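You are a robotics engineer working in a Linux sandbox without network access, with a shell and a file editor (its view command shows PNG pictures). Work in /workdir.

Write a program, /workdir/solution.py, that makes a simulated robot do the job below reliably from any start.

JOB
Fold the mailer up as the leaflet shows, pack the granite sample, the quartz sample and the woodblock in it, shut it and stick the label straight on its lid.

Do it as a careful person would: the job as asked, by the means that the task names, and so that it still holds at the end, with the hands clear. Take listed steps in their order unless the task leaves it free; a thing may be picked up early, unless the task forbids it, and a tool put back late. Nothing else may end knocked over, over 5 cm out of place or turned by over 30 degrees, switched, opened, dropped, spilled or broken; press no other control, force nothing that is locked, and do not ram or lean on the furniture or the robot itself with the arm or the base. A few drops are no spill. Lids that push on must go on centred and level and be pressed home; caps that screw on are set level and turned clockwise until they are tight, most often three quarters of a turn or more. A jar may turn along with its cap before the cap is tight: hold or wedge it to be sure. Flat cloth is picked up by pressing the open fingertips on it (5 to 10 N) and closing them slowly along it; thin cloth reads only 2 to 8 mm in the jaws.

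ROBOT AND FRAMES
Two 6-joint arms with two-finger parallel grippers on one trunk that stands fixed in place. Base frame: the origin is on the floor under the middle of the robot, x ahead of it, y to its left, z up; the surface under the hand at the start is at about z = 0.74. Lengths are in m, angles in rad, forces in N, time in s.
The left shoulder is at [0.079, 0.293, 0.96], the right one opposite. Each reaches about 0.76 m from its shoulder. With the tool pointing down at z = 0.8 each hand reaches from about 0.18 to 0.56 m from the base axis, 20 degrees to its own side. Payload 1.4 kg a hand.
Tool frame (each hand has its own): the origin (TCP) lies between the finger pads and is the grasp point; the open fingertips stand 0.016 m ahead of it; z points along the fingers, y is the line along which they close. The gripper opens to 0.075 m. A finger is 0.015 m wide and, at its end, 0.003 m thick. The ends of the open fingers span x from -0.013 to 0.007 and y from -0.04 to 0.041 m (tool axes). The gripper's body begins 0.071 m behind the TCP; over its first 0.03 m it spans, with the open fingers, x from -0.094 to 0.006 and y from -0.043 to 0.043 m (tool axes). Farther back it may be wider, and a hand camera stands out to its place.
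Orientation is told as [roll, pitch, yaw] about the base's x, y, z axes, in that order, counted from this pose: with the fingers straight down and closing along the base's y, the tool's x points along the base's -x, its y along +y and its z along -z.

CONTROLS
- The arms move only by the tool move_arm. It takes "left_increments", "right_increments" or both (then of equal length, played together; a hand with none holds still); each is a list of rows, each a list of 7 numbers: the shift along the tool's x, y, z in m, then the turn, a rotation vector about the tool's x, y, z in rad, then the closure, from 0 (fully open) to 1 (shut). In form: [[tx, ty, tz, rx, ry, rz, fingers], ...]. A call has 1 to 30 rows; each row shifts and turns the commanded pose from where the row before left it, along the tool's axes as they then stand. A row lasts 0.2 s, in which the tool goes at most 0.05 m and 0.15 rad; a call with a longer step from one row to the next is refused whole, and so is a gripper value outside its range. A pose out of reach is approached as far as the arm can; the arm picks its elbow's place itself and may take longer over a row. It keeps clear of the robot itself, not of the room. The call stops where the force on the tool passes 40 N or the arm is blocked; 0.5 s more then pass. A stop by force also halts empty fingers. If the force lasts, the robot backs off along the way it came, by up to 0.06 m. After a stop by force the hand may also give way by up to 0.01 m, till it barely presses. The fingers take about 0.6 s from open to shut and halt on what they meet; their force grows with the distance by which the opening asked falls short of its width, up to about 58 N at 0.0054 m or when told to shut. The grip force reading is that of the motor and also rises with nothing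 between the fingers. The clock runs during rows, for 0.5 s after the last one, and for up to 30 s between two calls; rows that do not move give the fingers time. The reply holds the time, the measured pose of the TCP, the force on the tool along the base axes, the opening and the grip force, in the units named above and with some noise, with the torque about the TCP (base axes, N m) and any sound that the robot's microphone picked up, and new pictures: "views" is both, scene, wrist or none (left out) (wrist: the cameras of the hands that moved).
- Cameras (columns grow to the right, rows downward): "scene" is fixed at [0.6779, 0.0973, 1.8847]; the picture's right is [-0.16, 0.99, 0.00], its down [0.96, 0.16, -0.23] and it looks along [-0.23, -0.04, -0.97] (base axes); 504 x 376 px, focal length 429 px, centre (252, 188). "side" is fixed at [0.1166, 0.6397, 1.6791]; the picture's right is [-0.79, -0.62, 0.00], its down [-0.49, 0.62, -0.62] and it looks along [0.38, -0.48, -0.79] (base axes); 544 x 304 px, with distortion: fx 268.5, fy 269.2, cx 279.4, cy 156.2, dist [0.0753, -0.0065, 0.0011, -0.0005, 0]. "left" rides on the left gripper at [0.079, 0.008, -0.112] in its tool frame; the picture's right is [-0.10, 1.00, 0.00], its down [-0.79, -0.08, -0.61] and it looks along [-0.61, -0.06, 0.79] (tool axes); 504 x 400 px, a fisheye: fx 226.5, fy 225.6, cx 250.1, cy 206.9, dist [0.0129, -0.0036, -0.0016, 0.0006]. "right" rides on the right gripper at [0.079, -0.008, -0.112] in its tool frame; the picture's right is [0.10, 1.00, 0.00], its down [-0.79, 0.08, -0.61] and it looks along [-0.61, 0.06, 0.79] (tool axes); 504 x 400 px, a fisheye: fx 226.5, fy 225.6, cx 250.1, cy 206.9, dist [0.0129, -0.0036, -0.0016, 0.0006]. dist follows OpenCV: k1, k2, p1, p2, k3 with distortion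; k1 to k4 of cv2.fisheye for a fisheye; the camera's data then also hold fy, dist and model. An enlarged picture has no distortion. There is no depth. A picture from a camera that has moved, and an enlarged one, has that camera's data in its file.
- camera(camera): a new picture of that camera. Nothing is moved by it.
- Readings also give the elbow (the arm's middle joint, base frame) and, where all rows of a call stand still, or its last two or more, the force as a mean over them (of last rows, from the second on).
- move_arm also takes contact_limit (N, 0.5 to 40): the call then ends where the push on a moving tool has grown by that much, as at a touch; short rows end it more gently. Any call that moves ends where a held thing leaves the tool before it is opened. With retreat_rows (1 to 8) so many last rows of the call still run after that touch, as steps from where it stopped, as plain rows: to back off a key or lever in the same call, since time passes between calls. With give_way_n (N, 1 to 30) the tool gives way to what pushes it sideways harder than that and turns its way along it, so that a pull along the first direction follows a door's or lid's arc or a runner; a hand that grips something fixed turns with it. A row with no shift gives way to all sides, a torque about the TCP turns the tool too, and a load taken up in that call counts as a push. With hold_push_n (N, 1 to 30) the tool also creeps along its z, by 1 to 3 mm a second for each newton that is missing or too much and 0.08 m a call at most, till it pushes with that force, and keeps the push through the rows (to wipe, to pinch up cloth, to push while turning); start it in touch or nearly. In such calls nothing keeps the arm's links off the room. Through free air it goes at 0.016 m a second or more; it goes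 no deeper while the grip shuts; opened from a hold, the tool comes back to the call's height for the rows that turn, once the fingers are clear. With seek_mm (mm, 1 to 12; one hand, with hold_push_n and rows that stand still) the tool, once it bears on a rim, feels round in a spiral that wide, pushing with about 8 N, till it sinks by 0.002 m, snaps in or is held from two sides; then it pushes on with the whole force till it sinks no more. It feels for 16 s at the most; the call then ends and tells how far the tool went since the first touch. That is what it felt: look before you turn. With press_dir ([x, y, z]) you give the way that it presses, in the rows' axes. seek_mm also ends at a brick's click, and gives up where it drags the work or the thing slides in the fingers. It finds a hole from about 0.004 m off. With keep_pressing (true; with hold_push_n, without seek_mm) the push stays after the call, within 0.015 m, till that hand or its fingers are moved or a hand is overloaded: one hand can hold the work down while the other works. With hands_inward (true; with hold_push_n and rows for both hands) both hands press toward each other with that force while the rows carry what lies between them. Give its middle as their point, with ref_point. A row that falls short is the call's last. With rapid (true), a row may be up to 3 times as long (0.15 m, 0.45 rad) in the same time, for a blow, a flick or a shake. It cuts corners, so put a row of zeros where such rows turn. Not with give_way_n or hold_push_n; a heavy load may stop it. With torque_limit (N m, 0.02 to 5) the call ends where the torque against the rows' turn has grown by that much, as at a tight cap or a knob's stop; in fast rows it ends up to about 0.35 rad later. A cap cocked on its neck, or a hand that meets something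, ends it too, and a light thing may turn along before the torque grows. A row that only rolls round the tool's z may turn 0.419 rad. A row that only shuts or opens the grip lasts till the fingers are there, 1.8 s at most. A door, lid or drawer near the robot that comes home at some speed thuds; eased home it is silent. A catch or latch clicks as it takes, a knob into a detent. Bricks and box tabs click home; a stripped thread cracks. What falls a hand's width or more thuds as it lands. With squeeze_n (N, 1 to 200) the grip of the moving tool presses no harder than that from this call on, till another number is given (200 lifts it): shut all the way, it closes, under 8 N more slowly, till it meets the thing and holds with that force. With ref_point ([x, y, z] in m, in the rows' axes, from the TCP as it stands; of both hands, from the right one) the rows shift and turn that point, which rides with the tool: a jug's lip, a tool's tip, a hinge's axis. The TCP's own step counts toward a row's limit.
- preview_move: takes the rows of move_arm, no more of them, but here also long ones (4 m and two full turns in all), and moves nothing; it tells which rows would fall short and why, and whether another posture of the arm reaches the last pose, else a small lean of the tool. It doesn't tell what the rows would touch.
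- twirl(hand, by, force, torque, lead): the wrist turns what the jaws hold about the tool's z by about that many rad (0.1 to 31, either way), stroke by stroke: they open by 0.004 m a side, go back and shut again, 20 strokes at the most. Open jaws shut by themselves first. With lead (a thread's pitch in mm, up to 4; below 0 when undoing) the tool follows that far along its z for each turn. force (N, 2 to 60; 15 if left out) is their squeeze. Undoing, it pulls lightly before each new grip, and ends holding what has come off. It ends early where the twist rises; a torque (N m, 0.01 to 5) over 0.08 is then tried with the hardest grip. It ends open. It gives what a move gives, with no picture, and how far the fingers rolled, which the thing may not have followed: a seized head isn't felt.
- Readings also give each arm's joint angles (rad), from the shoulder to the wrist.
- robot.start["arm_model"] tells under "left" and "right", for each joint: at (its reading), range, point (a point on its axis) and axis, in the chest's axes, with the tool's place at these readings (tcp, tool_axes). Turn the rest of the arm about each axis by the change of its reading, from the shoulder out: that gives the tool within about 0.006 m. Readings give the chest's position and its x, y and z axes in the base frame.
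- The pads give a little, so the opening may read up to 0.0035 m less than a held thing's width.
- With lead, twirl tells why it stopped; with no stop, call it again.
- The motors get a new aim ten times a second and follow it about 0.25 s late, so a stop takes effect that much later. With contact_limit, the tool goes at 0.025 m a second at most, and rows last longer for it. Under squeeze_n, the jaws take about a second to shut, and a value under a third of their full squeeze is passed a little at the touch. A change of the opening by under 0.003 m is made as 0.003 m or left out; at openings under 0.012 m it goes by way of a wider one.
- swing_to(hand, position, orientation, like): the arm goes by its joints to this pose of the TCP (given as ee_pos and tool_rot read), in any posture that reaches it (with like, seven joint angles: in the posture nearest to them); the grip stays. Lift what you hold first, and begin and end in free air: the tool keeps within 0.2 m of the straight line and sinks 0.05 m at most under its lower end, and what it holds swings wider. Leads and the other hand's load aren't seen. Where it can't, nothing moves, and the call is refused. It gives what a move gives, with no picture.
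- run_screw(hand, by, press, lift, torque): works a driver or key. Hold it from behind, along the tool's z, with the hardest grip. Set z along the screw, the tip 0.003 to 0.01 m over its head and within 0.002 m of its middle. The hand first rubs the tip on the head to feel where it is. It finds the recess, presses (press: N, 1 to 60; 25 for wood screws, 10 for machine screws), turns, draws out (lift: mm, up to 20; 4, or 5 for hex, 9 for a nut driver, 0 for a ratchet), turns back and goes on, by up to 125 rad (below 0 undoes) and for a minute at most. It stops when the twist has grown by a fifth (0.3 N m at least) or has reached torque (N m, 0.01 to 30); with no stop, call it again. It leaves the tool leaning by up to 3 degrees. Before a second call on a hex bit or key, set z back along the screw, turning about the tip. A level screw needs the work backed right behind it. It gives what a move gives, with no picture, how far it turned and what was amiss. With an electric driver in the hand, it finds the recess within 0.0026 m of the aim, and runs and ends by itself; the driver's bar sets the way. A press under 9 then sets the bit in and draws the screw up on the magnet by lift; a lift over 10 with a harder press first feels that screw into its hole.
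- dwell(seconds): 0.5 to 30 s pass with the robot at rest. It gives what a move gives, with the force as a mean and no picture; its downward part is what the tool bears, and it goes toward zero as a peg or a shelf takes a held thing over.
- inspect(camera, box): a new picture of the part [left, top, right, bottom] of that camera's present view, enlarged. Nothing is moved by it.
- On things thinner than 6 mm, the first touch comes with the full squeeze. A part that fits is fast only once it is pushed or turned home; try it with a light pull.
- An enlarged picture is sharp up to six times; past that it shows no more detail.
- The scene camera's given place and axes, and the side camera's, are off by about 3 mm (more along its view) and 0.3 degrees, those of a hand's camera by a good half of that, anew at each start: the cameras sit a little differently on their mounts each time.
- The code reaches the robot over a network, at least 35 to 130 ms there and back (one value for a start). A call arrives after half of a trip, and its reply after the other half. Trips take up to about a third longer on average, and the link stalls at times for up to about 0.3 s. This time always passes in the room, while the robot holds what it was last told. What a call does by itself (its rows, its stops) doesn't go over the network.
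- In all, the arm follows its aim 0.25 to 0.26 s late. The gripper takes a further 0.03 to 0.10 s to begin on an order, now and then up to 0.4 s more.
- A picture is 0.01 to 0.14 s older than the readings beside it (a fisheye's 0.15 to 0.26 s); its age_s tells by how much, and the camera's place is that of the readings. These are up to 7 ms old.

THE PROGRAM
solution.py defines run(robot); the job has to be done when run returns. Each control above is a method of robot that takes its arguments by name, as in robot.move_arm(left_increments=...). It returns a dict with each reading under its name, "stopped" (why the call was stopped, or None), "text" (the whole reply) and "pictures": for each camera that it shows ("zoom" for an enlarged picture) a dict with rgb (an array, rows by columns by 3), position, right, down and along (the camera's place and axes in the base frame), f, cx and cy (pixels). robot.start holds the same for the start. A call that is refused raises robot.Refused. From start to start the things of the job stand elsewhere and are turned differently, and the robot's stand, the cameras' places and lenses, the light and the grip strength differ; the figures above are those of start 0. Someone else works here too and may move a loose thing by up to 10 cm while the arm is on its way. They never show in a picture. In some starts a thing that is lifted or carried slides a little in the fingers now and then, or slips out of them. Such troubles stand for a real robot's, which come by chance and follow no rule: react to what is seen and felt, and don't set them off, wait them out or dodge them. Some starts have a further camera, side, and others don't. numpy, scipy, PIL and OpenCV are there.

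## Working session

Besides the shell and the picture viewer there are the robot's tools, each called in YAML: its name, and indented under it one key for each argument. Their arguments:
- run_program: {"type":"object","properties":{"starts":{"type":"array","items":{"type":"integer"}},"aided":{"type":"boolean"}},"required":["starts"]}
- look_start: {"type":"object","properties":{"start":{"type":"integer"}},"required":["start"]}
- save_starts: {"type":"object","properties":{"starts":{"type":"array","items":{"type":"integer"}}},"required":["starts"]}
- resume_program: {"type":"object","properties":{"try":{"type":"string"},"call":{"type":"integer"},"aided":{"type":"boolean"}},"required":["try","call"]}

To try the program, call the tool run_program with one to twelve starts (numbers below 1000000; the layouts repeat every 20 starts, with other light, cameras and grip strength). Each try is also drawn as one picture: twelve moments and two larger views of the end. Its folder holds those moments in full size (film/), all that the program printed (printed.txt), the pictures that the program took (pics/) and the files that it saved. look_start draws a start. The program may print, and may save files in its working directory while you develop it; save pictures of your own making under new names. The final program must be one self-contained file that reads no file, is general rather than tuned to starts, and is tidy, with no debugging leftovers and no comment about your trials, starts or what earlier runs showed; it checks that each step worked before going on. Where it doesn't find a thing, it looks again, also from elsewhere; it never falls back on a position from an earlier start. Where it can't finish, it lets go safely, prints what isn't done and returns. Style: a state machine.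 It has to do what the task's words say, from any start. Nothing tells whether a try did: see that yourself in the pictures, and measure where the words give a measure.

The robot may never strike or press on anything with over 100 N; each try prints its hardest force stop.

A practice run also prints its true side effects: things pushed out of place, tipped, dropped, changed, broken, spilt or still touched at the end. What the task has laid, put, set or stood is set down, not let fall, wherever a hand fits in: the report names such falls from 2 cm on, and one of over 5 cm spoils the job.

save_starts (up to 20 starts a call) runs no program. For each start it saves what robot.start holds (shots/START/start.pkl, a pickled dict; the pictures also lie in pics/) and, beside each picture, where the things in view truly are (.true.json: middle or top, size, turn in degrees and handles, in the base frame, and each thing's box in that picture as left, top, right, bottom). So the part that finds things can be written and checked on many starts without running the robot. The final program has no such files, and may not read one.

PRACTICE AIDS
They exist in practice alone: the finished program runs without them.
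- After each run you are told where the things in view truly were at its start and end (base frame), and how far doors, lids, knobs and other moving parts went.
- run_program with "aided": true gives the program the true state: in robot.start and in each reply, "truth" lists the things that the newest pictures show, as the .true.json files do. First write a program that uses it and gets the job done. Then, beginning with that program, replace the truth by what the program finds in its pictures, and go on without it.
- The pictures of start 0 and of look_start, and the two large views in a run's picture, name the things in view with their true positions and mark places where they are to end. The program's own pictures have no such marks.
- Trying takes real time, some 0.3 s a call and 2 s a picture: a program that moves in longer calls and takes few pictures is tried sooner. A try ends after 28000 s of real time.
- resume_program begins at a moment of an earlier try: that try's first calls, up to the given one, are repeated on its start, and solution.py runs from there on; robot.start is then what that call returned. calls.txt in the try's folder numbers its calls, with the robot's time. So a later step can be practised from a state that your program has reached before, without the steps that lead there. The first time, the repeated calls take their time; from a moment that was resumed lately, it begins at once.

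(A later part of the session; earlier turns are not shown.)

```bash
cd /workdir && cat src/e_rig.py
```

```text
TIP = 0.016
OPEN = 0.075
STIFFNESS = np.array([88.0, 78.0, 82.0, 10.5, 10.2, 10.5])
FLEX = np.array([0.0026, 0.0007, 0.0013, 0.007, 0.008, 0.0126])
FRICTION = np.radians([0.15, 0.4, 0.45, 0.35, 0.2, 0.15])
NO_PUSH = np.zeros(3)


class Trouble(Exception):
    """A step could not be carried out as planned."""


def cross_matrix(v):
    return np.cross(np.eye(3), v)


def hand_skin():
    """Points on the hand (tool frame, fingers shut), and which finger's opening moves each of them."""
    points = [(x, side * y, h, side) for h, back, thick in ((0, 5, 2), (12, 16, 5), (30, 33, 9), (52, 54, 19), (68, 94, 26))
              for x in np.linspace(-back, 7, 2 + back // 18) for y in (0, thick) for side in (-1, 1)]
    points += [(x, y, h, 0) for x in np.linspace(-96, 7, 6) for y in np.linspace(-43, 43, 5) for h in (80, 105)]
    points += [(30 * c - 44, 30 * s, h, 0) for c, s in map(cos_sin, range(0, 360, 45)) for h in (125, 145, 165)]
    points += [(*(18 * unit(way) + (86, 0, 137)), 0) for way in itertools.product((-1, 0, 1), repeat=3) if any(way)]
    points += [(x, 0, 137, 0) for x in (10, 30, 50)]
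    points = np.array(points, float)
    return np.c_[points[:, :2] * MM, TIP - points[:, 2] * MM], points[:, 3]


SKIN, SKIN_FINGER = hand_skin()
TRUNK = Box((0, 0, 0), (0.328, 0.8, 0.128), TABLE)


def skin_at(p, R, gap):
    return p + (SKIN + np.outer(SKIN_FINGER, EY) * gap / 2) @ R.T


class Arm:
    """One arm: how it truly stands for its readings, and what to command for a wanted pose and push.

    An aim is a dict: `at`, the place of the fingertips (of one of them with `pad` = +-1); `tool`, the tool's axes;
    `gap`, the opening; `push`, the force that the tips are to exert."""

    def __init__(self, hand, reading):
        self.hand = hand
        self.home = solve_arm(hand, np.array([0.38, 0.3 * SIDE[hand], 0.85]), DOWN)
        self.set_errors(np.zeros(15))
        self.reading, self.aim = reading, {"pad": 0, "push": NO_PUSH, "gap": reading[hand + "_width"]}
        self.let_be()
        (p, R), camera = self.commanded, Picture(reading["pictures"][hand])
        self.camera = R.T @ (camera.position - p), camera.axes @ R

    def set_errors(self, errors):
        """The joints' offsets, the camera's shift and turn on its mount, and the tool's shift at the home pose."""
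        self.offsets, self.mount = errors[:6], errors[6:12]
        self.shift = errors[12:] + chain(self.hand, self.home)[2] - chain(self.hand, self.home + self.offsets)[2]

    def let_be(self):
        """Takes the present pose as the commanded one, as the robot does after a stop."""
        self.commanded, self.in_step = self.read_pose, False
        self.aim = {**self.aim, "at": self.tip, "tool": self.pose[1], "push": NO_PUSH}
        self.drag = np.zeros(6)

    @property
    def read_pose(self):
        return np.array(self.reading[self.hand + "_ee_pos"]), from_rpy(self.reading[self.hand + "_tool_rot"])

    @property
    def angles(self):
        """The joint readings; the tool's pose tells them more steadily, except near a straight elbow."""
        read, q = np.delete(np.array(self.reading[self.hand + "_joint angles"]), 2), solve_arm(self.hand, *self.read_pose)
        return q if np.abs(q - read).max() < 0.03 else read

    @property
    def width(self):
        return self.reading[self.hand + "_width"]

    @property
    def squeeze(self):
        return self.reading[self.hand + "_finger_force"]

    @property
    def push(self):
        return -np.array(self.reading.get(self.hand + "_mean force", self.reading[self.hand + "_wrist_force"]))

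    @property
    def true_angles(self):
        points, axes, p, _ = chain(self.hand, self.angles)
        load = self.push if np.any(self.aim["push"]) else NO_PUSH
        return self.angles + self.offsets - FLEX * (np.cross(axes, p - points) @ load)

    @property
    def pose(self):
        _, _, p, R = chain(self.hand, self.true_angles)
        return p + self.shift, R

    @property
    def tip(self):
        p, R = self.pose
        return p + R @ self.tip_offset(self.aim)

    @staticmethod
    def tip_offset(aim):
        return np.array([0, aim["pad"] * aim["gap"] / 2, TIP])

    def tcp(self, aim):
        return aim["at"] - aim["tool"] @ self.tip_offset(aim), aim["tool"]

    def joints(self, aim):
        p, R = self.tcp(aim)
        return solve_arm(self.hand, p - self.shift, R)

    def wanted(self, aim):
        """The joint angles to command for an aim, with the joints' offsets and their give under its push allowed for."""
        q = self.joints(aim)
        points, axes, _, _ = chain(self.hand, q)
        torque = np.cross(axes, aim["at"] - self.shift - points) @ aim.get("push", NO_PUSH)
        return q - self.offsets + torque * (1 / STIFFNESS + FLEX)

    def off_trunk(self, aim):
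        """How far (m) the commanded hand stays from the robot's trunk, where the robot reckons with open fingers."""
        return TRUNK.distance(skin_at(*chain(self.hand, self.wanted(aim))[2:], OPEN)).min()

    def eased(self, aim):
        """The aim with the tool turned about its tips just so far that it stays off the joints' stops and the trunk."""
        def room(turned):
            p, R = self.tcp(turned)
            return min(margin(self.hand, p - self.shift, R, self.offsets) - 0.04, 6 * (self.off_trunk(turned) - 0.011))

        for _ in range(40):
            if room(aim) > 0:
                break
            aim = max(({**aim, "tool": aim["tool"] @ rot(axis, turn)} for axis in np.eye(3) for turn in (-0.01, 0.01)), key=room)
        return aim

    def steps(self, way):
        """The aims of a way, one for each row. `pace` (m) and `rows` in a waypoint slow its stretch down."""
        a, out = self.aim, []
        for point in way:
            b = {key: point.get(key, a[key]) for key in a}
            a = {**a, "pad": b["pad"], "at": self.tcp(a)[0] + a["tool"] @ self.tip_offset({**a, "pad": b["pad"]})}
            b["at"] = point.get("at", a["at"])
            turn = rotvec(a["tool"].T @ b["tool"])
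            if np.linalg.norm(turn) > 2:
                turn = max(turn, turn - 2 * math.pi * unit(turn), key=lambda t: margin(
                    self.hand, (self.tcp(a)[0] + self.tcp(b)[0]) / 2, a["tool"] @ from_rotvec(t / 2)))
            first, last = self.joints(a), self.joints(b)
            count = math.ceil(max(point.get("rows", 1), np.linalg.norm(b["at"] - a["at"]) / point.get("pace", 0.03),
                                  np.linalg.norm(turn) / 0.12, np.linalg.norm(b["push"] - a["push"]) / 6,
                                  np.abs(last - first).max() / 0.14,
                                  abs(b["gap"] - a["gap"]) / 0.025) - 1e-9)
            for t in np.arange(1, count + 1) / count:
                out.append({**{key: a[key] + (b[key] - a[key]) * t for key in ("at", "gap", "push")},
                            "tool": a["tool"] @ from_rotvec(turn * t), "pad": b["pad"]})
            a = b
        return out

    def leeway(self, aim, boxes=()):
        """How far (m) the arm stays from the boxes and the trunk at this aim; ten degrees to a joint's stop count as 0.01."""
        room = margin(self.hand, *self.tcp(aim)) / 17.5
        if room <= 0:
            return room
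        points, radii = self.bulk(aim)
        return min(room, self.off_trunk(aim), *((box.distance(points) - radii).min() for box in (TRUNK, *boxes)))

    def bulk(self, aim):
        """The centres and radii of balls that stand for the hand and the forearm."""
        joints = chain(self.hand, self.joints(aim))[0]
        points = np.r_[np.linspace(joints[2], joints[3], 6), joints[4:], skin_at(*self.tcp(aim), aim["gap"])]
        return points, np.where(np.arange(len(points)) < 8, 0.045, 0)

    def commands(self, aims):
        """The poses to command for these aims, with the joints' friction allowed for."""
        out, drag = [], self.drag
        last = self.joints(self.aim)
        for aim in map(self.eased, aims):
            q = self.joints(aim)
            if q[2] < 0.1:
                raise Trouble(f"the {self.hand} hand does not reach there")
            drag = np.clip(drag + (q - last) / 0.006, -1, 1)
            wanted = self.wanted(aim) + drag * FRICTION
            out.append((chain(self.hand, np.clip(wanted, Q_LOW + 0.03, Q_HIGH - 0.03))[2:], drag, aim))
            last = q
        return out

    def place_view(self, view, q):
        """Puts a hand camera's view where it truly was at these joint readings; returns how the errors move it."""
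        points, axes, p, R = chain(self.hand, q + self.offsets)
        place = p + R @ (self.camera[0] + self.mount[:3])
        view.position, view.axes = place + self.shift, self.camera[1] @ from_rotvec(self.mount[3:]).T @ R.T
        home_points, home_axes, home, _ = chain(self.hand, self.home + self.offsets)
        moves = np.cross(axes, place - points) - np.cross(home_axes, home - home_points)
        return np.block([[moves.T, R, np.zeros((3, 3)), np.eye(3)], [axes.T, np.zeros((3, 3)), R, np.zeros((3, 3))]])


class Rig:
    """The robot's two arms and its cameras, all in the true base frame."""

    def __init__(self, robot):
        self.robot = robot
        self.arms = {hand: Arm(hand, robot.start) for hand in SIDE}
        self.scene_error = np.zeros(6)
        self.scene = None
        self.clicks = 0

    def take(self, reading):
        self.clicks += str(reading.get("heard")).count("click")
        for arm in self.arms.values():
            arm.reading = reading

    def rows_for(self, aims):
        """The robot's rows for the hands' aims: for each hand the numbers, the commanded pose, the drag and the aim."""
        rows, poses = [], {hand: self.arms[hand].commanded for hand in aims}
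        for plan in zip(*(self.arms[hand].commands(a) for hand, a in aims.items())):
            plan = dict(zip(aims, plan))
            steps = {hand: (plan[hand][0][0] - p, rotvec(R.T @ plan[hand][0][1])) for hand, (p, R) in poses.items()}
            parts = 1 + int(max(max(np.linalg.norm(s) / 0.049, np.linalg.norm(t) / 0.148) for s, t in steps.values()))
            for _ in range(parts):
                row = {}
                for hand, (shift, turn) in steps.items():
                    (p, R), (_, drag, aim) = poses[hand], plan[hand]
                    poses[hand] = p + shift / parts, R @ from_rotvec(turn / parts)
                    numbers = [*(R.T @ shift / parts), *(turn / parts), np.clip(1 - aim["gap"] / OPEN, 0, 1)]
                    row[hand] = [float(n) for n in numbers], poses[hand], drag, aim
                rows.append(row)
        return rows

    def get_in_step(self, hand):
        """Rows are steps from the robot's commanded pose, which is only roughly known after a stop; a swing sets it anew."""
        arm = self.arms[hand]
        p, R = arm.commanded
        try:
            self.take(self.robot.swing_to(hand=hand, position=p.tolist(), orientation=to_rpy(R).tolist(),
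                                          like=list(arm.reading[hand + "_joint angles"])))
            arm.in_step = True
        except self.robot.Refused:
            pass

    def move(self, ways, rest=0, carrying=False, **options):
        """Plays the hands' ways together, then `rest` rows that stand still. Returns False if it was stopped.

        Card that passes out of the jaws stops the robot as a lost load does; unless `carrying`, the move goes on."""
        for hand, arm in self.arms.items():
            if not arm.in_step and not np.any(arm.aim["push"]) and arm.aim["gap"] > arm.width - 0.001 and arm.tip[2] > TABLE + 0.085:
                self.get_in_step(hand)
        aims = {hand: self.arms[hand].steps(way) for hand, way in ways.items()}
        count = max(map(len, aims.values())) + rest
        rows = self.rows_for({hand: a + a[-1:] * (count - len(a)) for hand, a in aims.items()})
        while rows:
            size = math.ceil(len(rows) / math.ceil(len(rows) / 30))
            chunk, rows = rows[:size], rows[size:]
            try:
                reply = self.robot.move_arm(**{h + "_increments": [r[h][0] for r in chunk] for h in chunk[0]}, **options)
            except self.robot.Refused as refusal:
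                raise Trouble(f"a move was refused: {refusal}")
            self.take(reply)
            if reply["stopped"]:
                self.wait(1.0)
            lost = re.search(r"row (\d+).*left the tool", reply["text"])
            if lost and not carrying:
                rows = chunk[min(int(lost[1]), len(chunk) - 1):] + rows
                for arm in self.arms.values():
                    arm.commanded, arm.in_step = arm.read_pose, False
                rows = self.rows_for({hand: [row[hand][3] if hand in row else arm.aim for row in rows]
                                      for hand, arm in self.arms.items()})
                continue
            for hand, (_, *state) in chunk[-1].items():
                self.arms[hand].commanded, self.arms[hand].drag, self.arms[hand].aim = state
            if reply["stopped"] or "out of reach" in reply["text"]:
                for hand in SIDE if reply["stopped"] else chunk[0]:
                    self.arms[hand].let_be()
                return False
        return True

    def go(self, ways, rest=0, **options):
        """A move that has to run to its end."""
        if not self.move(ways, rest, **options):
            raise Trouble("a move was stopped on its way")

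    def wait(self, seconds):
        self.take(self.robot.dwell(seconds=seconds))

    def snap(self, hand):
        """A picture of a hand's camera, taken with the arm at rest, and the joint readings that place it."""
        arm = self.arms[hand]
        for _ in range(3):
            (p, R), view = arm.read_pose, View(self.robot.camera(camera=hand)["pictures"][hand])
            if np.linalg.norm(p + R @ arm.camera[0] - view.position) < 0.004:
                break
            self.wait(0.6)
        return view, arm.true_angles - arm.offsets

    def look(self, hand):
        view, q = self.snap(hand)
        self.arms[hand].place_view(view, q)
        return view

    def place_scene(self, view):
        view.position = view.nominal[0] + self.scene_error[:3]
        view.axes = view.nominal[1] @ from_rotvec(self.scene_error[3:]).T
        return view

    def overview(self, around=None, half=0.3):
        """A picture of the scene camera, enlarged around a place if one is given."""
        if around is None or self.scene is None:
            view = self.scene = View(self.robot.camera(camera="scene")["pictures"]["scene"])
        else:
            height, width = self.scene.red.shape
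            size = half * self.scene.f[0] / np.linalg.norm(around - self.scene.position) * np.array([width / height, 1])
            middle = self.scene.project(around)
            box = np.clip(np.r_[middle - size, middle + size], 0, [width, height] * 2)
            view = View(self.robot.inspect(camera="scene", box=[int(b) for b in box])["pictures"]["zoom"])
        view.nominal = view.position, view.axes
        return self.place_scene(view)

    def calibrate(self, shots, scene, blank):
        """Finds the arms' and the cameras' errors from pictures of the flat blank.

        Returns the blank and how many pictures the worse of the two hands has added."""
        arm_spread = np.r_[np.radians([0.7, 0.6, 0.7, 2.8, 2.2, 2.4]), [0.0016] * 3, [0.003] * 3, [0.003] * 3]
        prior = np.diag(1 / np.r_[arm_spread, arm_spread, [0.003] * 3, [0.004] * 3, 0.03, 0.03, 0.1] ** 2)
        noise = np.diag([0.0008] * 3 + [0.003] * 3) ** 2
        x, doubt, used = np.zeros(39), np.linalg.inv(prior), []
        start = np.array([*blank.p[:2], blank.yaw])
        for searches in ([(40, 28, 18, 12, 8, 5, 3), (16, 10, 6, 4, 3)], [(24, 14, 8, 5, 3), (8, 5, 3)], [(6, 4, 3, 3)]):
            knowledge, pull, used = prior.copy(), -prior @ x, []
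            for hand, view, q in [("scene", scene, None)] + shots:
                H = np.zeros((6, 39))
                if hand == "scene":
                    self.place_scene(view)
                    H[:, 30:36] = np.eye(6)
                else:
                    first = 15 * list(SIDE).index(hand)
                    H[:, first:first + 15] = self.arms[hand].place_view(view, q)
                H[:3] -= cross_matrix(blank.p - view.position) @ H[3:]
                H = -H
                H[[0, 1, 5], [36, 37, 38]] = 1
                spread = H @ doubt @ H.T + noise
                seen, told, agreeing = max((fit_mailer(view, blank, 4 * spread, reaches=r) for r in searches),
                                           key=lambda fit: fit[2])
                miss = np.r_[seen.p - blank.p, rotvec(seen.R @ blank.R.T)]
                blur = np.linalg.inv(told + np.eye(6))
                if agreeing >= 130:
                    weight = np.linalg.inv(blur + noise) / (1 + miss @ np.linalg.solve(blur + spread, miss) / 20)
                    knowledge += H.T @ weight @ H
                    pull += H.T @ weight @ miss
                    used.append(hand)
            doubt = np.linalg.inv(knowledge)
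            x = x + doubt @ pull
            for arm, errors in zip(self.arms.values(), (x[:15], x[15:30])):
                arm.set_errors(errors)
            self.scene_error = x[30:36]
            blank = Mailer.lying(*(start + x[36:]))
        for arm in self.arms.values():
            arm.aim = {**arm.aim, "at": arm.tip, "tool": arm.pose[1]}
        return blank, min(used.count(hand) for hand in SIDE)
```

```bash
cd /workdir && cat src/g_work.py && cat dev.py && cat tools/dry.py
```

```text
BERTHS = (-52, 0, 52)
LIKELY = {**dict.fromkeys(NAMES, (0, 20, 50, 88)), "lid": (0, 11, 35, 66, 91)}
OTHER = {"left": "right", "right": "left"}
SHOULDER = {hand: np.array([0.06, 0.3 * s, 0.96]) for hand, s in SIDE.items()}


def misplacement(mailer, goal):
    """How far the mailer is from a pose, in units of 8 mm and 3 degrees."""
    return max(abs(wrap(goal.yaw - mailer.yaw)) / 0.05, np.linalg.norm((goal.p - mailer.p)[:2]) / 0.008)


class Flap:
    """A panel that turns about its crease, from `out` toward `up`; all in the mailer's frame (mm, degrees, N)."""

    def __init__(self, crease, out, length, up=(0, 0, 1)):
        self.crease, self.out, self.up = np.array(crease, float), np.array(out, float), np.array(up, float)
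        self.length = length

    def along(self, angle):
        c, s = cos_sin(angle)
        return self.out * c + self.up * s

    def at(self, angle, radius, behind=0.0):
        return self.crease + self.along(angle) * radius - self.along(angle + 90) * behind

    def push(self, angle, inward, onward):
        return self.along(angle + 90) * onward - self.along(angle) * inward


def hand_up(pose):
    """The way from the fingertips to the wrist in the mailer's frame."""
    return -(rot(EZ, math.pi / 2) @ tool(*pose))[:, 2]


def blend(x, marks, values):
    return np.array([np.interp(x, marks, column) for column in zip(*values)])


def sweep(first, last, step):
    return np.linspace(first, last, math.ceil(abs(last - first) / step) + 1)


def land(u, v, z=CARD, push=4.0, over=110.0, **aim):
    """The way down onto a level surface, ending with a push on it."""
    return [dict(at=(u, v, over), push=(0, 0, 0), **aim), dict(at=(u, v, z + 14)), dict(at=(u, v, z - 1), pace=4),
            dict(push=(0, 0, -push))]


class Bench:
    """Moves and looks in the mailer's own frame.

    Ways are written for the right hand as the one that acts and the left as its helper, in mm, degrees and N,
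    with the tool as (heading, tilt, lean) and a heading of 0 toward the lid. For the left hand they are mirrored."""

    def __init__(self, robot):
        self.rig = Rig(robot)
        self.arms = self.rig.arms
        self.mailer = self.station = None
        self.hand, self.attempt = "right", 0
        self.in_work, self.doubtful = (), ()
        self.blocks, self.berths = [], list(BERTHS)
        self.clicks_before = {}

    def to_base(self, point):
        flip, out = np.array([-SIDE[self.hand], 1, 1]), dict(point)
        if "at" in point:
            out["at"] = self.mailer.at(*flip * point["at"])
        if "push" in point:
            out["push"] = self.mailer.R @ (flip * point["push"])
        if "tool" in point:
            R = point["tool"] if np.ndim(point["tool"]) == 2 else tool(*point["tool"])
            mirror = np.diag([1, flip[0], 1])
            out["tool"] = self.mailer.R @ rot(EZ, math.pi / 2) @ mirror @ R @ mirror
        for key, factor in (("pad", int(flip[0])), ("gap", MM), ("pace", MM)):
            if key in point:
                out[key] = point[key] * factor
        return out

    def ways(self, act, helper):
        return {hand: [self.to_base(p) for p in way]
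                for hand, way in ((self.hand, act), (OTHER[self.hand], helper)) if way}

    def work(self, act=(), helper=(), rest=0, **options):
        self.rig.go(self.ways(act, helper), rest, **options)

    def place_of(self, hand):
        """Where a hand's fingertips are, as the ways name places."""
        return (self.arms[hand].tip - self.mailer.p) @ self.mailer.R / MM * (-SIDE[self.hand], 1, 1)

    def aim_of(self, hand):
        return (self.arms[hand].aim["at"] - self.mailer.p) @ self.mailer.R / MM * (-SIDE[self.hand], 1, 1)

    def lift_off(self, hand, height=110.0, gap=8.0):
        """The way straight up from wherever the hand is. The jaws part first, as card can wedge between shut ones."""
        u, v, z = self.aim_of(hand)
        return [dict(push=(0, 0, 0)), dict(gap=max(gap, self.arms[hand].aim["gap"] / MM), rows=2), dict(at=(u, v, max(z, height)))]

    def pressing(self, hand):
        return np.any(self.arms[hand].aim["push"])

    def require_grip(self, hand, what):
        if self.arms[hand].width < 0.0008:
            raise Trouble(f"{what} is not in the jaws")

    def press_on(self, hand, spot, push, pose):
        """Sets a hand's shut fingertips down on a narrow spot; what it misses from just above is made up for."""
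        role, spot = "act" if hand == self.hand else "helper", np.array(spot, float)
        over = dict(at=(*spot[:2], max(self.aim_of(hand)[2], spot[2] + 15)), tool=pose, gap=0, pad=0, push=(0, 0, 0))
        self.work(**{role: [over, dict(at=spot + (0, 0, 10), pace=15)]}, rest=2)
        spot -= (self.place_of(hand) - self.aim_of(hand)) * (1, 1, 0)
        self.work(**{role: [dict(at=spot - (0, 0, 1), pace=4), dict(push=(0, 0, -push), rows=3)]}, rest=2)

    def park(self, *hands):
        """Takes hands up and back to their own sides, out of the scene camera's way."""
        ways = {}
        for hand in hands:
            at = self.arms[hand].aim["at"]
            ways[hand] = [dict(push=NO_PUSH), dict(at=np.r_[at[:2], max(at[2], 0.88)], pace=0.04),
                          dict(at=np.array([0.21, 0.46 * SIDE[hand], 0.93]), tool=tool(40 * SIDE[hand]), pad=0, pace=0.04)]
        self.rig.go(ways)

    def match(self, view, expect):
        """The mailer as it best fits a view, with these guesses for its panels' angles, and how well it does."""
        doubt = np.diag([0.008, 0.008, 0.001, 0.003, 0.003, 0.04]) ** 2

        def fit(guess, handicap):
            seen, _, agreeing = fit_mailer(view, guess, doubt, dict.fromkeys(expect, 8.0))
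            return agreeing - gainsaying(view, seen) - handicap, seen, guess

        guesses = itertools.product(*map(np.atleast_1d, expect.values()))
        fits = [fit(self.mailer.folded(dict(zip(expect, angles))), 10 * (k > 0)) for k, angles in enumerate(guesses)]
        likeliest = sorted(fits, key=merit_of)[-6:]
        if likeliest[-1][0] < 150:
            fits += [fit(search_near(view, guess), 25) for _, _, guess in likeliest]
        return max(fits, key=merit_of)[:2]

    def observe(self, hand=None, expect=None):
        """Finds the mailer anew, and the angles of the panels that `expect` has guesses for, the likeliest first.

        A place other than the known one has to be seen twice; the other hand's and the scene camera are asked if need be."""
        doubts = {name: self.mailer.angles[name] for name in self.doubtful}
        expect = {**{name: (now, *(a for a in LIKELY[name] if abs(a - now) > 9)) for name, now in doubts.items()}, **(expect or {})}
        fits = []
        for camera in (hand, hand, OTHER[hand], None) if hand else (None,):
            if len(fits) == 1:
                self.rig.wait(0.5)
            view = self.rig.look(camera) if camera else self.rig.overview(self.mailer.at(0, 47, 0))
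            agreeing, seen = self.match(view, expect)
            witnesses = [self.mailer] * (agreeing >= 40) + [other for _, other in fits] * (agreeing >= 120)
            if any(misplacement(seen, other) < 0.8 for other in witnesses):
                break
            fits.append((agreeing, seen))
        else:
            agreeing, seen = max(fits, key=merit_of)
        if agreeing < 40:
            raise Trouble("the mailer is not to be made out")
        self.mailer = Mailer(seen.p, rot(EZ, seen.yaw), seen.angles)
        return agreeing

    def glance(self, expect):
        """The angles of some panels as the acting hand sees them from close by; the mailer's place is left as it is."""
        return self.match(self.rig.look(self.hand), expect)[1].angles

    def angle(self, part):
        """How far a panel is folded; of a pair, the one on the acting hand's side."""
        return self.mailer.angles[part if part in PANELS else f"{self.hand} {part}"]

    def require(self, name, least):
        if self.mailer.angles[name] < least:
            raise Trouble(f"the {name} panel is folded by {self.mailer.angles[name]:.0f} degrees only")


import base64, zlib, pickle, time, traceback
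np.set_printoptions(precision=1, suppress=True, linewidth=200)
LOG = open("log.txt", "w"); TRACE = open("trace.pkl", "wb")
def log(*a): print(*a, file=LOG, flush=True)
SHORT = {"front": "front wall", "back": "back wall", "lid": "lid", "tuck": "tuck flap"}
for _s in SIDE:
    SHORT.update({_s + " front ear": _s + " front ear", _s + " back ear": _s + " back ear", _s + " outer": _s + " outer wall",
                  _s + " top": _s + " wall top", _s + " inner": _s + " inner wall", _s + " wing": _s + " lid wing"})
LAYOUTS = [(0.404, 0.047), (0.349, 0.118), (0.415, 0.061), (0.454, -0.037), (0.474, -0.094), (0.36, 0.131), (0.49, -0.028), (0.469, 0.162), (0.34, 0.088), (0.451, 0.098), (0.453, 0.157), (0.448, 0.02), (0.426, 0.05), (0.451, 0.333), (0.472, 0.073), (0.497, 0.134), (0.352, 0.002), (0.449, 0.017), (0.455, 0.194), (0.417, 0.177)]
def abbr(n): return "".join(w[0] for w in n.split()) if " " in n else n[:4]


class Tap:
    """Counts calls and keeps the truth."""
    def __init__(s, robot, n=0):
        s.r, s.n, s.start, s.Refused, s.truth, s.t = robot, n, robot.start, robot.Refused, {}, robot.start.get("t", 0)
        s.keep(robot.start); s.job = None
        if "left" not in (s.start.get("pictures") or {}):
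            dummy = dict(rgb=np.zeros((4, 4, 3), np.uint8), position=[0, 0, 0], right=[1, 0, 0], down=[0, 1, 0], along=[0, 0, 1], f=1, cx=1, cy=1)
            s.start = {**s.start, "pictures": {"left": dummy, "right": dummy}}
    def keep(s, r):
        if r.get("truth"): s.truth = {e["name"]: e for e in r["truth"]}
        s.t = r.get("t", s.t)
    def __getattr__(s, name):
        def call(**k):
            s.n += 1
            r = getattr(s.r, name)(**k); s.keep(r)
            rec = {q: v for q, v in r.items() if q not in ("pictures",)}
            rec.update(n=s.n, call=name, opts={q: v for q, v in k.items() if "incr" not in q}, cams=list(r.get("pictures") or []))
            j = s.job
            if j and j.mailer: rec.update(mailer=(j.mailer.p, j.mailer.R, dict(j.mailer.angles)), hand=j.hand, scene_error=j.rig.scene_error,
                arms={h: dict(offsets=a.offsets, mount=a.mount, shift=a.shift, camera=a.camera, q=a.true_angles - a.offsets, aim=a.aim) for h, a in j.arms.items()})
            pickle.dump(rec, TRACE); TRACE.flush()
            if name not in ("camera", "inspect"):
                for l in r["text"].split("\n"):
                    if not l.startswith(("t:", "left_", "right_", "chest")) and "joints allow" not in l and "stops so far" not in l and l.strip(): log("   TEXT #%d" % s.n, l[:200])
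            return r
        return call


class Dev(Job):
    now = None
    def __init__(s, robot):
        s.tap = Tap(robot); super().__init__(s.tap); s.tap.job = s
    def true_angles(s):
        return {n: s.tap.truth["mailer " + t]["now"] for n, t in SHORT.items() if "mailer " + t in s.tap.truth}
    def true_pose(s):
        m = s.tap.truth.get("mailer")
        if not m or s.mailer is None: return ""
        return "pose err %s %.1f tilt %s" % ((s.mailer.at(0, 0, 1.5) - m["centre"]) @ s.mailer.R * 1000, math.degrees(wrap(s.mailer.yaw - math.radians(m["yaw"]))), m.get("tilt"))
    def hands(s, only_helper=False):
        out = ""
        for h in (s.hand, OTHER[s.hand]):
            a = s.arms[h]
            if (h == s.hand and not only_helper) or np.any(a.aim["push"]):
                out += " %s %s d%s F%s w%.1f/%.0f" % (h[0], np.round(s.aim_of(h)).astype(int), np.round(s.place_of(h) - s.aim_of(h)).astype(int), np.round(a.push @ s.mailer.R * (-SIDE[s.hand], 1, 1)).astype(int), a.width * 1000, a.reading.get(h + '_finger_force', 0))
        return out
    def note(s, tag, cams=None):
        if "dry" in s.tap.start: return
        if tag in ("hold", "slid"): return log(tag + s.hands(True))
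        if s.now not in VERBOSE and tag != "failed": return log("%s #%d t%.0f" % (tag, s.tap.n, s.tap.t) + s.hands())
        angles, pose, first = {}, "", s.tap.n + 1
        for c in cams or (s.hand,):
            if c in SIDE: s.tap.camera(camera=c)
            elif c in s.cams or c == "label":
                p, size = (s.arms["right"].tip, 0.08) if c == "label" else (s.mailer.at(0, 20, 40), 0.2) if s.mailer.angles["lid"] < 80 else (s.mailer.at(10, 0, 66), 0.09)
                if c == "label": c = "side" if "side" in s.cams else "scene"
                pic = Picture(s.cams[c]); u, v = pic.project(p); k = size * pic.f[0] / np.linalg.norm(p - pic.position); H, W = pic.rgb.shape[:2]
                s.tap.inspect(camera=c, box=[int(max(0, u - k * W / H)), int(max(0, v - k)), int(min(W, u + k * W / H)), int(min(H, v + k))])
            angles.update(s.true_angles()); pose = s.true_pose() or pose
            e = s.tap.truth.get("label")
            if e and hasattr(s, "spin"): angles = {}; pose = "label %s yaw %.1f tilt %s size %s" % ((e["centre"] - s.mailer.p) @ s.mailer.R * 1000, e["yaw"] - math.degrees(s.mailer.yaw), e["tilt"], e["size"])
        log("%s #%d t%.0f" % (tag, first, s.tap.t) + s.hands(), "|", " ".join("%s=%.0f" % (abbr(n), a) for n, a in angles.items() if abs(a) > 1 or abs(s.mailer.angles[n]) > 1), "|", pose)
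    def observe(s, hand=None, expect=None):
        if "dry" in s.tap.start:
            s.mailer = s.mailer.folded({n: float(np.ravel(a)[0]) for n, a in (expect or {}).items()}); return 200
        n = super().observe(hand, expect); t = s.true_angles()
        log("  look #%d %s n=%d" % (s.tap.n, hand, n), " ".join("%s %.0f/%s" % (abbr(m), s.mailer.angles[m], "%.0f" % t[m] if m in t else "?") for m in NAMES[1:] if m in (expect or {}) or abs(t.get(m, s.mailer.angles[m]) - s.mailer.angles[m]) > 3), s.true_pose())
        if CHEAT: s.mailer = s.mailer.folded(t)
        return n
    def true_blocks(s):
        return [np.r_[e["centre"][:2], math.radians(e["yaw"] + 90)] for n, e in s.tap.truth.items() if n.endswith("sample") or n == "woodblock"]
    def take_stock(s):
        super().take_stock(); tb = s.true_blocks(); e = s.tap.truth.get("label")
        err = lambda b, t: "%.0f,%.0f,%.0f" % (*(b[:2] - t[:2]) * 1000, (math.degrees(b[2] - t[2]) + 90) % 180 - 90)
        log("  stock #%d" % s.tap.n, [("%.3f,%.3f" % tuple(b[:2]), err(b, min(tb, key=lambda t: np.linalg.norm(t[:2] - b[:2]))) if tb else "") for b in s.blocks],
            e and err(s.label, np.r_[e["centre"][:2], math.radians(e["yaw"] + 90)]), s.true_pose())
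    def drag(s, b, g):
        log("  drag %.3f,%.3f -> %.3f,%.3f" % (*b[:2], *g[:2])); super().drag(b, g)
    def stroke(s, g, *a):
        m = s.mailer; super().stroke(g, *a)
        log("  stroke (%.3f %.3f %.0f) -> (%.3f %.3f %.0f) miss %s %.1f" % (*m.p[:2], math.degrees(m.yaw), *g.p[:2], math.degrees(g.yaw), (s.mailer.p - g.p)[:2] * 1000, math.degrees(wrap(s.mailer.yaw - g.yaw))))
    def save(s, state):
        keep = pack_up({k: v for k, v in s.__dict__.items() if k not in ("tap", "rig", "arms", "cams", "zone")})
        arms = {h: {k: v for k, v in a.__dict__.items()} for h, a in s.arms.items()}
        for a in arms.values(): a["reading"] = {k: v for k, v in a["reading"].items() if k not in ("pictures", "text", "truth")}
        cams = {c: {k: v for k, v in d.items() if k != "rgb"} | {"shape": np.shape(d["rgb"])} for c, d in s.cams.items()}
        open("state_%03d_%s.pkl" % (s.tap.n, state), "wb").write(zlib.compress(pickle.dumps(dict(state=state, n=s.tap.n, t=s.tap.t, keep=keep, arms=arms, cams=cams, scene_error=s.rig.scene_error))))
    def restore(s, d):
        s.__dict__.update(unpack(d["keep"])); s.tap.n = d["n"]; s.rig.scene_error = d["scene_error"]
        for h, a in d["arms"].items(): s.arms[h].__dict__.update(a)
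        s.cams = {c: {**v, "rgb": np.zeros(v["shape"], np.uint8) + 50} for c, v in d["cams"].items()}
        s.rig.scene = View(s.cams["scene"]); return d["state"] if d["state"] and not START else START


def pack_up(x):
    if type(x).__name__ in ("Box", "Ground", "Mailer"): return {"__class": type(x).__name__, **pack_up(x.__dict__)}
    if isinstance(x, dict): return {k: pack_up(v) for k, v in x.items()}
    if isinstance(x, list): return [pack_up(v) for v in x]
    return x.astype(np.float16) if isinstance(x, np.ndarray) and x.size > 1e4 and x.dtype == np.float32 else x
def unpack(x):
    if isinstance(x, dict) and "__class" in x:
        o = object.__new__(globals()[x["__class"]]); o.__dict__.update({k: unpack(v) for k, v in x.items() if k != "__class"}); return o
    if isinstance(x, dict): return {k: unpack(v) for k, v in x.items()}
    if isinstance(x, list): return [unpack(v) for v in x]
    return x.astype(np.float32) if isinstance(x, np.ndarray) and x.dtype == np.float16 else x


VERBOSE = ("check",)
LIMIT = dict(first_side=900, back_wall=900, second_side=1000, shut=1250)


def dev_step(s, state):
    if state == STOP: return None
    s.visits = getattr(s, "visits", 0) + 1; s.now = state
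    if s.visits > 60 or s.tap.t > LIMIT.get(state, 1400): return None
    log("== %s #%d t%.0f" % (state, s.tap.n, s.tap.t))
    try: state = Job.step(s, state)
    except Trouble as e:
        log("TROUBLE %s" % e); s.note("failed", ("left", "right", "side"))
        if not RETRY: return None
        raise
    s.save(state); return state
Dev.step = dev_step


def run(robot):
    job = Dev(robot); state = "survey"
    if "scene" in (robot.start.get("pictures") or {}) and robot.start.get("t", 0) == 0:
        m = job.tap.truth.get("mailer"); job.layout = m and int(np.argmin(np.linalg.norm(np.array(LAYOUTS) - m["centre"][:2], axis=1)))
        job.cams = {c: d for c, d in robot.start["pictures"].items() if c in ("scene", "side")}
    else:
        saved = [pickle.loads(zlib.decompress(base64.b64decode(b))) for b in SAVED]
        key = lambda r: np.r_[r["left_ee_pos"], r["right_ee_pos"]]
        state = job.restore(min(saved, key=lambda d: np.linalg.norm(key(d["arms"]["left"]["reading"]) - key(robot.start)) if "left_ee_pos" in robot.start else 0))
    try: job.run(state)
    except Exception as e:
        log(traceback.format_exc()); print("CRASH", e)
"""dry.py LAYOUTS [stop=STATE] [touch=1] [times=1] : runs states without physics, reports tight spots"""
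import sys,os,pickle,functools,warnings,inspect as _i
warnings.simplefilter('ignore')
os.makedirs('/tmp/dry',exist_ok=True);os.chdir('/tmp/dry')
exec(compile(open('/workdir/solution.py').read(),'solution.py','exec'));exec(open('/workdir/tools/body.py').read())
@functools.lru_cache(None)
def cloud(w): return hand_cloud(w*0.001)
def gaps(st):
    C={};B={};out={}
    for h,(p,R,w) in st.items():
        C[h]=cloud(int(round(w*200))*5)@R.T+p;q=solve_arm(h,p,R);out['m'+h[0]]=margin(h,p,R)*1000/17.45
        B[h]=arm_balls(h,q)
        if getattr(JOB,'feeder',None): out['feed'+h[0]]=min(b.distance(C[h]).min() for b in JOB.feeder[:1 if hasattr(JOB,'spin') else 2])*1000
        out['cam'+h[0]]=(C[h][-12:,2].min()-0.74)*1000
        allp=np.r_[np.c_[C[h],np.zeros(len(C[h]))],B[h][8:]]
        out['body'+h[0]]=min(TRUNK.distance(skin_at(p,R,w)).min(),(TRUNK.distance(B[h][8:,:3])-B[h][8:,3]).min())*1000
    d=cKDTree(C['left']).query(C['right'],distance_upper_bound=0.06)[0].min()
    for a,b in (('left','right'),('right','left')):
        d=min(d,(cKDTree(C[a]).query(B[b][:,:3])[0]-B[b][:,3]).min())
    d=min(d,(np.linalg.norm(B['left'][:,None,:3]-B['right'][None,:,:3],axis=2)-B['left'][:,None,3]-B['right'][None,:,3]).min())
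    out['hh']=d*1000
    return out
_g=np.stack(np.meshgrid(np.arange(-240,240,3.),np.arange(-122,295,3.)),-1).reshape(-1,2);_n=panel_at(_g)
GRID={n:np.r_[_g[_n==i],RIM_PLACE[RIM_PANEL==i]] for i,n in enumerate(NAMES)}
def hand_depth(pts,p,R,w):
    """rough signed distance (mm) of points to the hand"""
    x,y,z=((pts-p)@R).T;h=TIP-z;ay=np.abs(y)
    x0,t=np.interp(h,FINGER[:,0],FINGER[:,1]),np.interp(h,FINGER[:,0],FINGER[:,2])
    fin=np.max([-h,h-0.08,(x0-x)*0.72,x-0.007,w/2-ay,ay-w/2-t],0)
    body=np.max([0.071-h+0.009,h-0.105,-0.096-x,x-0.007,ay-0.043],0)
    cyl=np.max([0.1-h,h-0.21,np.hypot(x+0.044,y)-0.031],0)
    cam=np.max([np.abs(x-0.088)-0.016,ay-0.019,np.abs(h-0.138)-0.016],0)
    rod=np.max([np.abs(x-0.035)-0.05,ay-0.006,np.abs(h-0.138)-0.006],0)
    return np.min([fin,body,cyl,cam,rod],0)*1000
def touching(m,h,p,R,w,lim=3):
    out={}
    q=solve_arm(h,p,R);B=arm_balls(h,q)[8:] if q is not None else np.zeros((0,4))
    for n,(Rn,pn) in m.frames().items():
        pts=pn+GRID[n]@Rn[:,:2].T*MM;d=hand_depth(pts,p,R,w).min()-1.5
        if len(B) and pts[:,2].max()>0.85: d=min(d,(np.linalg.norm(pts[:,None]-B[:,:3],axis=2)-B[:,3]).min()*1000)
        if d<lim and (pts[:,2].max()>0.75 or d<-3): out[h[0]+':'+abbr(n)]=d
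    return out
class Fake:
    class Refused(Exception): pass
    def __init__(s):
        s.start=pickle.load(open('/workdir/shots/2/start.pkl','rb'));s.start['dry']=1
    def dwell(s,**k): return dict(JOB.arms['left'].reading|{k:v for k,v in JOB.arms['right'].reading.items() if k.startswith('right')},text='',t=JOB.tap.t+k.get('seconds',0))
    camera=inspect=dwell
def dry_move(s,ways,rest=0,**opt):
    aims={h:s.arms[h].steps(w) for h,w in ways.items()};n=max(map(len,aims.values()))+rest
    plans={h:s.arms[h].commands(a+a[-1:]*(n-len(a))) for h,a in aims.items()};worst={}
    def keep(d,i):
        for k,v in d.items():
            if v<worst.get(k,(999,))[0]: worst[k]=(v,i)
    for i in range(n):
        for h in ways:
            a=s.arms[h];a.commanded,a.drag,a.aim=plans[h][i]
        if i%STRIDE and i<n-1: continue
        keep({k:v for k,v in gaps({h:(*a.commanded,a.aim['gap']) for h,a in s.arms.items()}).items() if k[:3]!='cam'},i)
        keep({k+('' if k[:3]=='cam' else "'"):v for k,v in gaps({h:(*a.tcp(a.aim),a.aim['gap']) for h,a in s.arms.items()}).items()},i)
        for h in ways:
            if JOB.mailer and TOUCH: keep(touching(JOB.mailer,h,*s.arms[h].tcp(s.arms[h].aim),s.arms[h].aim['gap']),i)
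    for h,a in s.arms.items():
        p,R=a.tcp(a.aim);q=solve_arm(h,p,R);P,A,_,_=chain(h,q);q=q+FLEX*(np.cross(A,p-P)@a.aim['push']);p,R=chain(h,q)[2:]
        a.reading={**a.reading,h+'_joint angles':np.insert(q,2,0),h+'_width':0.04 if abs(a.aim['gap']-0.03)<1e-6 else a.aim['gap'],h+'_ee_pos':p,h+'_wrist_force':-a.aim['push'],h+'_finger_force':3 if abs(a.aim['gap']-0.038)<1e-6 else 0.1,h+'_tool_rot':Rotation.from_matrix(R@DOWN).as_euler('xyz')}
    JOB.tap.t+=0.2*n+0.7;s.clicks+=1
    lim=LIM
    bad=' '.join('%s=%.0f@%d'%(k,v,i) for k,(v,i) in worst.items() if (TOUCH if ':' in k else v<lim[k[0]]))
    fr=[f for f in _i.stack() if f.filename=='solution.py' and f.function not in ('go','work','move','run')]
    if bad: print('  ','<'.join('%s:%d'%(f.function,f.lineno) for f in fr[:2]),JOB.hand[0],'n=%d'%n,bad)
    return True
Rig.move=dry_move;STRIDE=2;TOUCH=False;LIM={'m':1,'c':10,'b':4,'h':8,'f':8}
def truth(i):
    return {e['name']:e for f in glob.glob(f'/workdir/shots/{i}/pics/*.true.json') for e in json.load(open(f))['things']}
import glob,json
from PIL import Image
def loadv(f):
    d=json.load(open(f[:-4]+'.json'));d['rgb']=np.array(Image.open(f).convert('RGB'));return View(d)
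class Dry(Dev):
    def look_over(s,around=None,half=0): s.park(*SIDE);return [s.view,s.view]
    def take_stock(s):
        s.park(*SIDE)
        if not hasattr(s,'ground'):
            t=truth(s.i);P=lambda e:np.r_[e['centre'][:2],math.radians(e['yaw']+90)]
            s.blocks=[P(e) for n,e in t.items() if n.endswith('sample') or n=='woodblock'];s.label=P(t['label']);s.feeder=feeder_boxes(s.label)
            s.taken=bulky(table_map(s.view,strangeness(s.view,s.mailer,s.feeder),LOW,HIGH,CELL));s.taken[:round(0.55/CELL)]=False;s.taken[:25]=True
            s.ground=Ground(s.taken,[b.corners for b in s.feeder])
    def sight_block(s,h,b): return b
    def require_grip(s,h,w): pass
    def look_in_tray(s): pass
    def glance(s,e):
        s.glances=getattr(s,'glances',0)+1
        return {k:(52 if 'outer' in k and s.glances%2 else v[0]) for k,v in e.items()}
    def seated(s,h): return getattr(s,'rolls',{}).get(h,0)>=3
    def roll_in(s):
        s.rolls={**getattr(s,'rolls',{})};n=s.rolls.get(s.hand,0)
        s.fat=n>0;r=super().roll_in();s.rolls[s.hand]=n+1;return r
    def work(s,act=(),helper=(),rest=0,**o):
        super().work(act,helper,rest,**o);a=s.arms[s.hand]
        if getattr(s,'fat',0) and o.get('squeeze_n',200)<20: a.reading={**a.reading,s.hand+'_width':0.01}
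    def drag(s,b,g): super().drag(b,g);s.blocks=[g if x is b else x for x in s.blocks]
    def pick(s,h,b): r=super().pick(h,b);s.blocks=s.others(b);return r
def setup(i):
    global JOB
    JOB=Dry(Fake());JOB.i=JOB.layout=i;JOB.park(*SIDE)
    f=sorted(glob.glob('/workdir/runs/0[14]7_start%d/pics/*_scene.png'%i))[1:] or glob.glob('/workdir/shots/%d/pics/*scene.png'%i)
    JOB.view=loadv(f[0]);m=truth(i)['mailer'];JOB.mailer=Mailer.lying(*m['centre'][:2],math.radians(m['yaw']));JOB.edge=near_edge(JOB.view);return JOB
if __name__=='__main__':
    a=sys.argv[1:];opt=dict(x.split('=') for x in a if '=' in x);TOUCH='touch' in opt
    for i in [int(x) for x in a if x.isdigit()]:
        job=setup(i);state='plan';print('--',i);ts=[]
        try:
            while state and state!=opt.get('stop') and len(ts)<40:
                t=job.tap.t;name=state;state=getattr(job,state)();ts.append('%s %.0f'%(name,job.tap.t-t))
        except Trouble as e: print('TROUBLE',state,e)
        print(', '.join(ts) if 'times' in opt else '',int(job.tap.t))
```

```bash
cd /workdir && ls runs/067_start180 | head -50 && head -c 1500 runs/067_start180/calls.txt && echo && grep -l leant runs/067_start*/* 2>/dev/null | head -30; cat runs/067_start191/printed.txt
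```

```text
calls.txt
film
film.png
log.txt
pics
printed.txt
solution.py
state_006_calibrate.pkl
state_038_plan.pkl
state_043_clear.pkl
state_052_clear.pkl
state_052_to_middle.pkl
state_068_start_front.pkl
state_082_front_wall.pkl
state_096_ears.pkl
state_114_ears.pkl
state_132_sides.pkl
state_132_straighten.pkl
state_146_sides.pkl
state_159_nudge_front.pkl
state_159_to_last_place.pkl
state_166_back_wall.pkl
state_181_first_side.pkl
state_198_second_side.pkl
state_222_pack.pkl
state_236_pack.pkl
state_249_pack.pkl
state_262_pack.pkl
state_265_wings.pkl
state_277_wings.pkl
state_288_tuck.pkl
state_292_shut.pkl
state_316_take_label.pkl
state_333_lay_label.pkl
state_346_rub.pkl
state_362_check.pkl
state_367_None.pkl
trace.pkl
1 0.8 s swing_to
2 1.5 s swing_to
3 4.1 s move_arm
4 5.9 s move_arm
5 5.9 s camera
6 7.9 s move_arm
7 9.5 s move_arm
8 11.3 s move_arm
9 11.3 s camera
10 11.4 s inspect
11 13.4 s move_arm
12 16.8 s move_arm
13 16.8 s camera
14 19.0 s move_arm
15 19.1 s camera
16 22.1 s move_arm
17 22.1 s camera
18 24.3 s move_arm
19 24.4 s camera
20 26.8 s move_arm
21 26.8 s camera
22 29.9 s move_arm
23 29.9 s camera
24 33.7 s move_arm
25 37.1 s move_arm
26 37.1 s camera
27 39.3 s move_arm
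28 39.4 s camera
29 42.4 s move_arm
30 42.4 s camera
31 44.6 s move_arm
32 44.7 s camera
33 47.5 s move_arm
34 47.6 s camera
35 50.6 s move_arm
36 50.6 s camera
37 54.6 s move_arm
38 58.0 s inspect
39 58.2 s inspect
40 59.5 s move_arm
41 61.2 s move_arm
42 61.3 s camera
43 63.3 s move_arm
44 68.7 s move_arm
45 68.8 s camera
46 70.0 s move_arm
47 72.9 s move_arm
48 74.7 s move_arm
49 77.0 s move_arm
50 78.8 s move_arm
51 78.8 s camera
52 80.8 s move_arm
53 86.5 s move_arm
54 86.5 s camera
55 88.8 s move_arm
56 93.2 s move_arm
57 94.4 s move_arm
58 95.5 s move_arm
59 97.5 s move_arm
60 97.5 s camera
61 98.7 s dwell
62 98.7 s camera
63 100.9 s move_arm
64 101.0 s camera
65 102.7 s move_arm
66 105.2 s move_arm
67 107.2 s move_arm
68 107.3 s camera
69 109.8 s move_arm
70 111.1 s move_arm
71 111.2 s camera
72 113.8 s move_arm
73 120.4 s move_arm
74 122.2 s move_arm
75 122.2 s camera
76 127.7 s move_arm
77 127.8 s camera
78 130.4 s move_arm
79 134.0 s move_arm
80 136.6 s move_arm
81 140.3 s move_arm
82 140.4 s cam
runs/067_start180/log.txt
runs/067_start180/trace.pkl
runs/067_start183/log.txt
runs/067_start183/trace.pkl
runs/067_start185/log.txt
runs/067_start185/trace.pkl
runs/067_start187/log.txt
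runs/067_start187/trace.pkl
runs/067_start192/log.txt
runs/067_start192/trace.pkl
runs/067_start195/log.txt
runs/067_start195/trace.pkl
runs/067_start197/log.txt
runs/067_start197/trace.pkl
runs/067_start198/log.txt
runs/067_start198/trace.pkl
```

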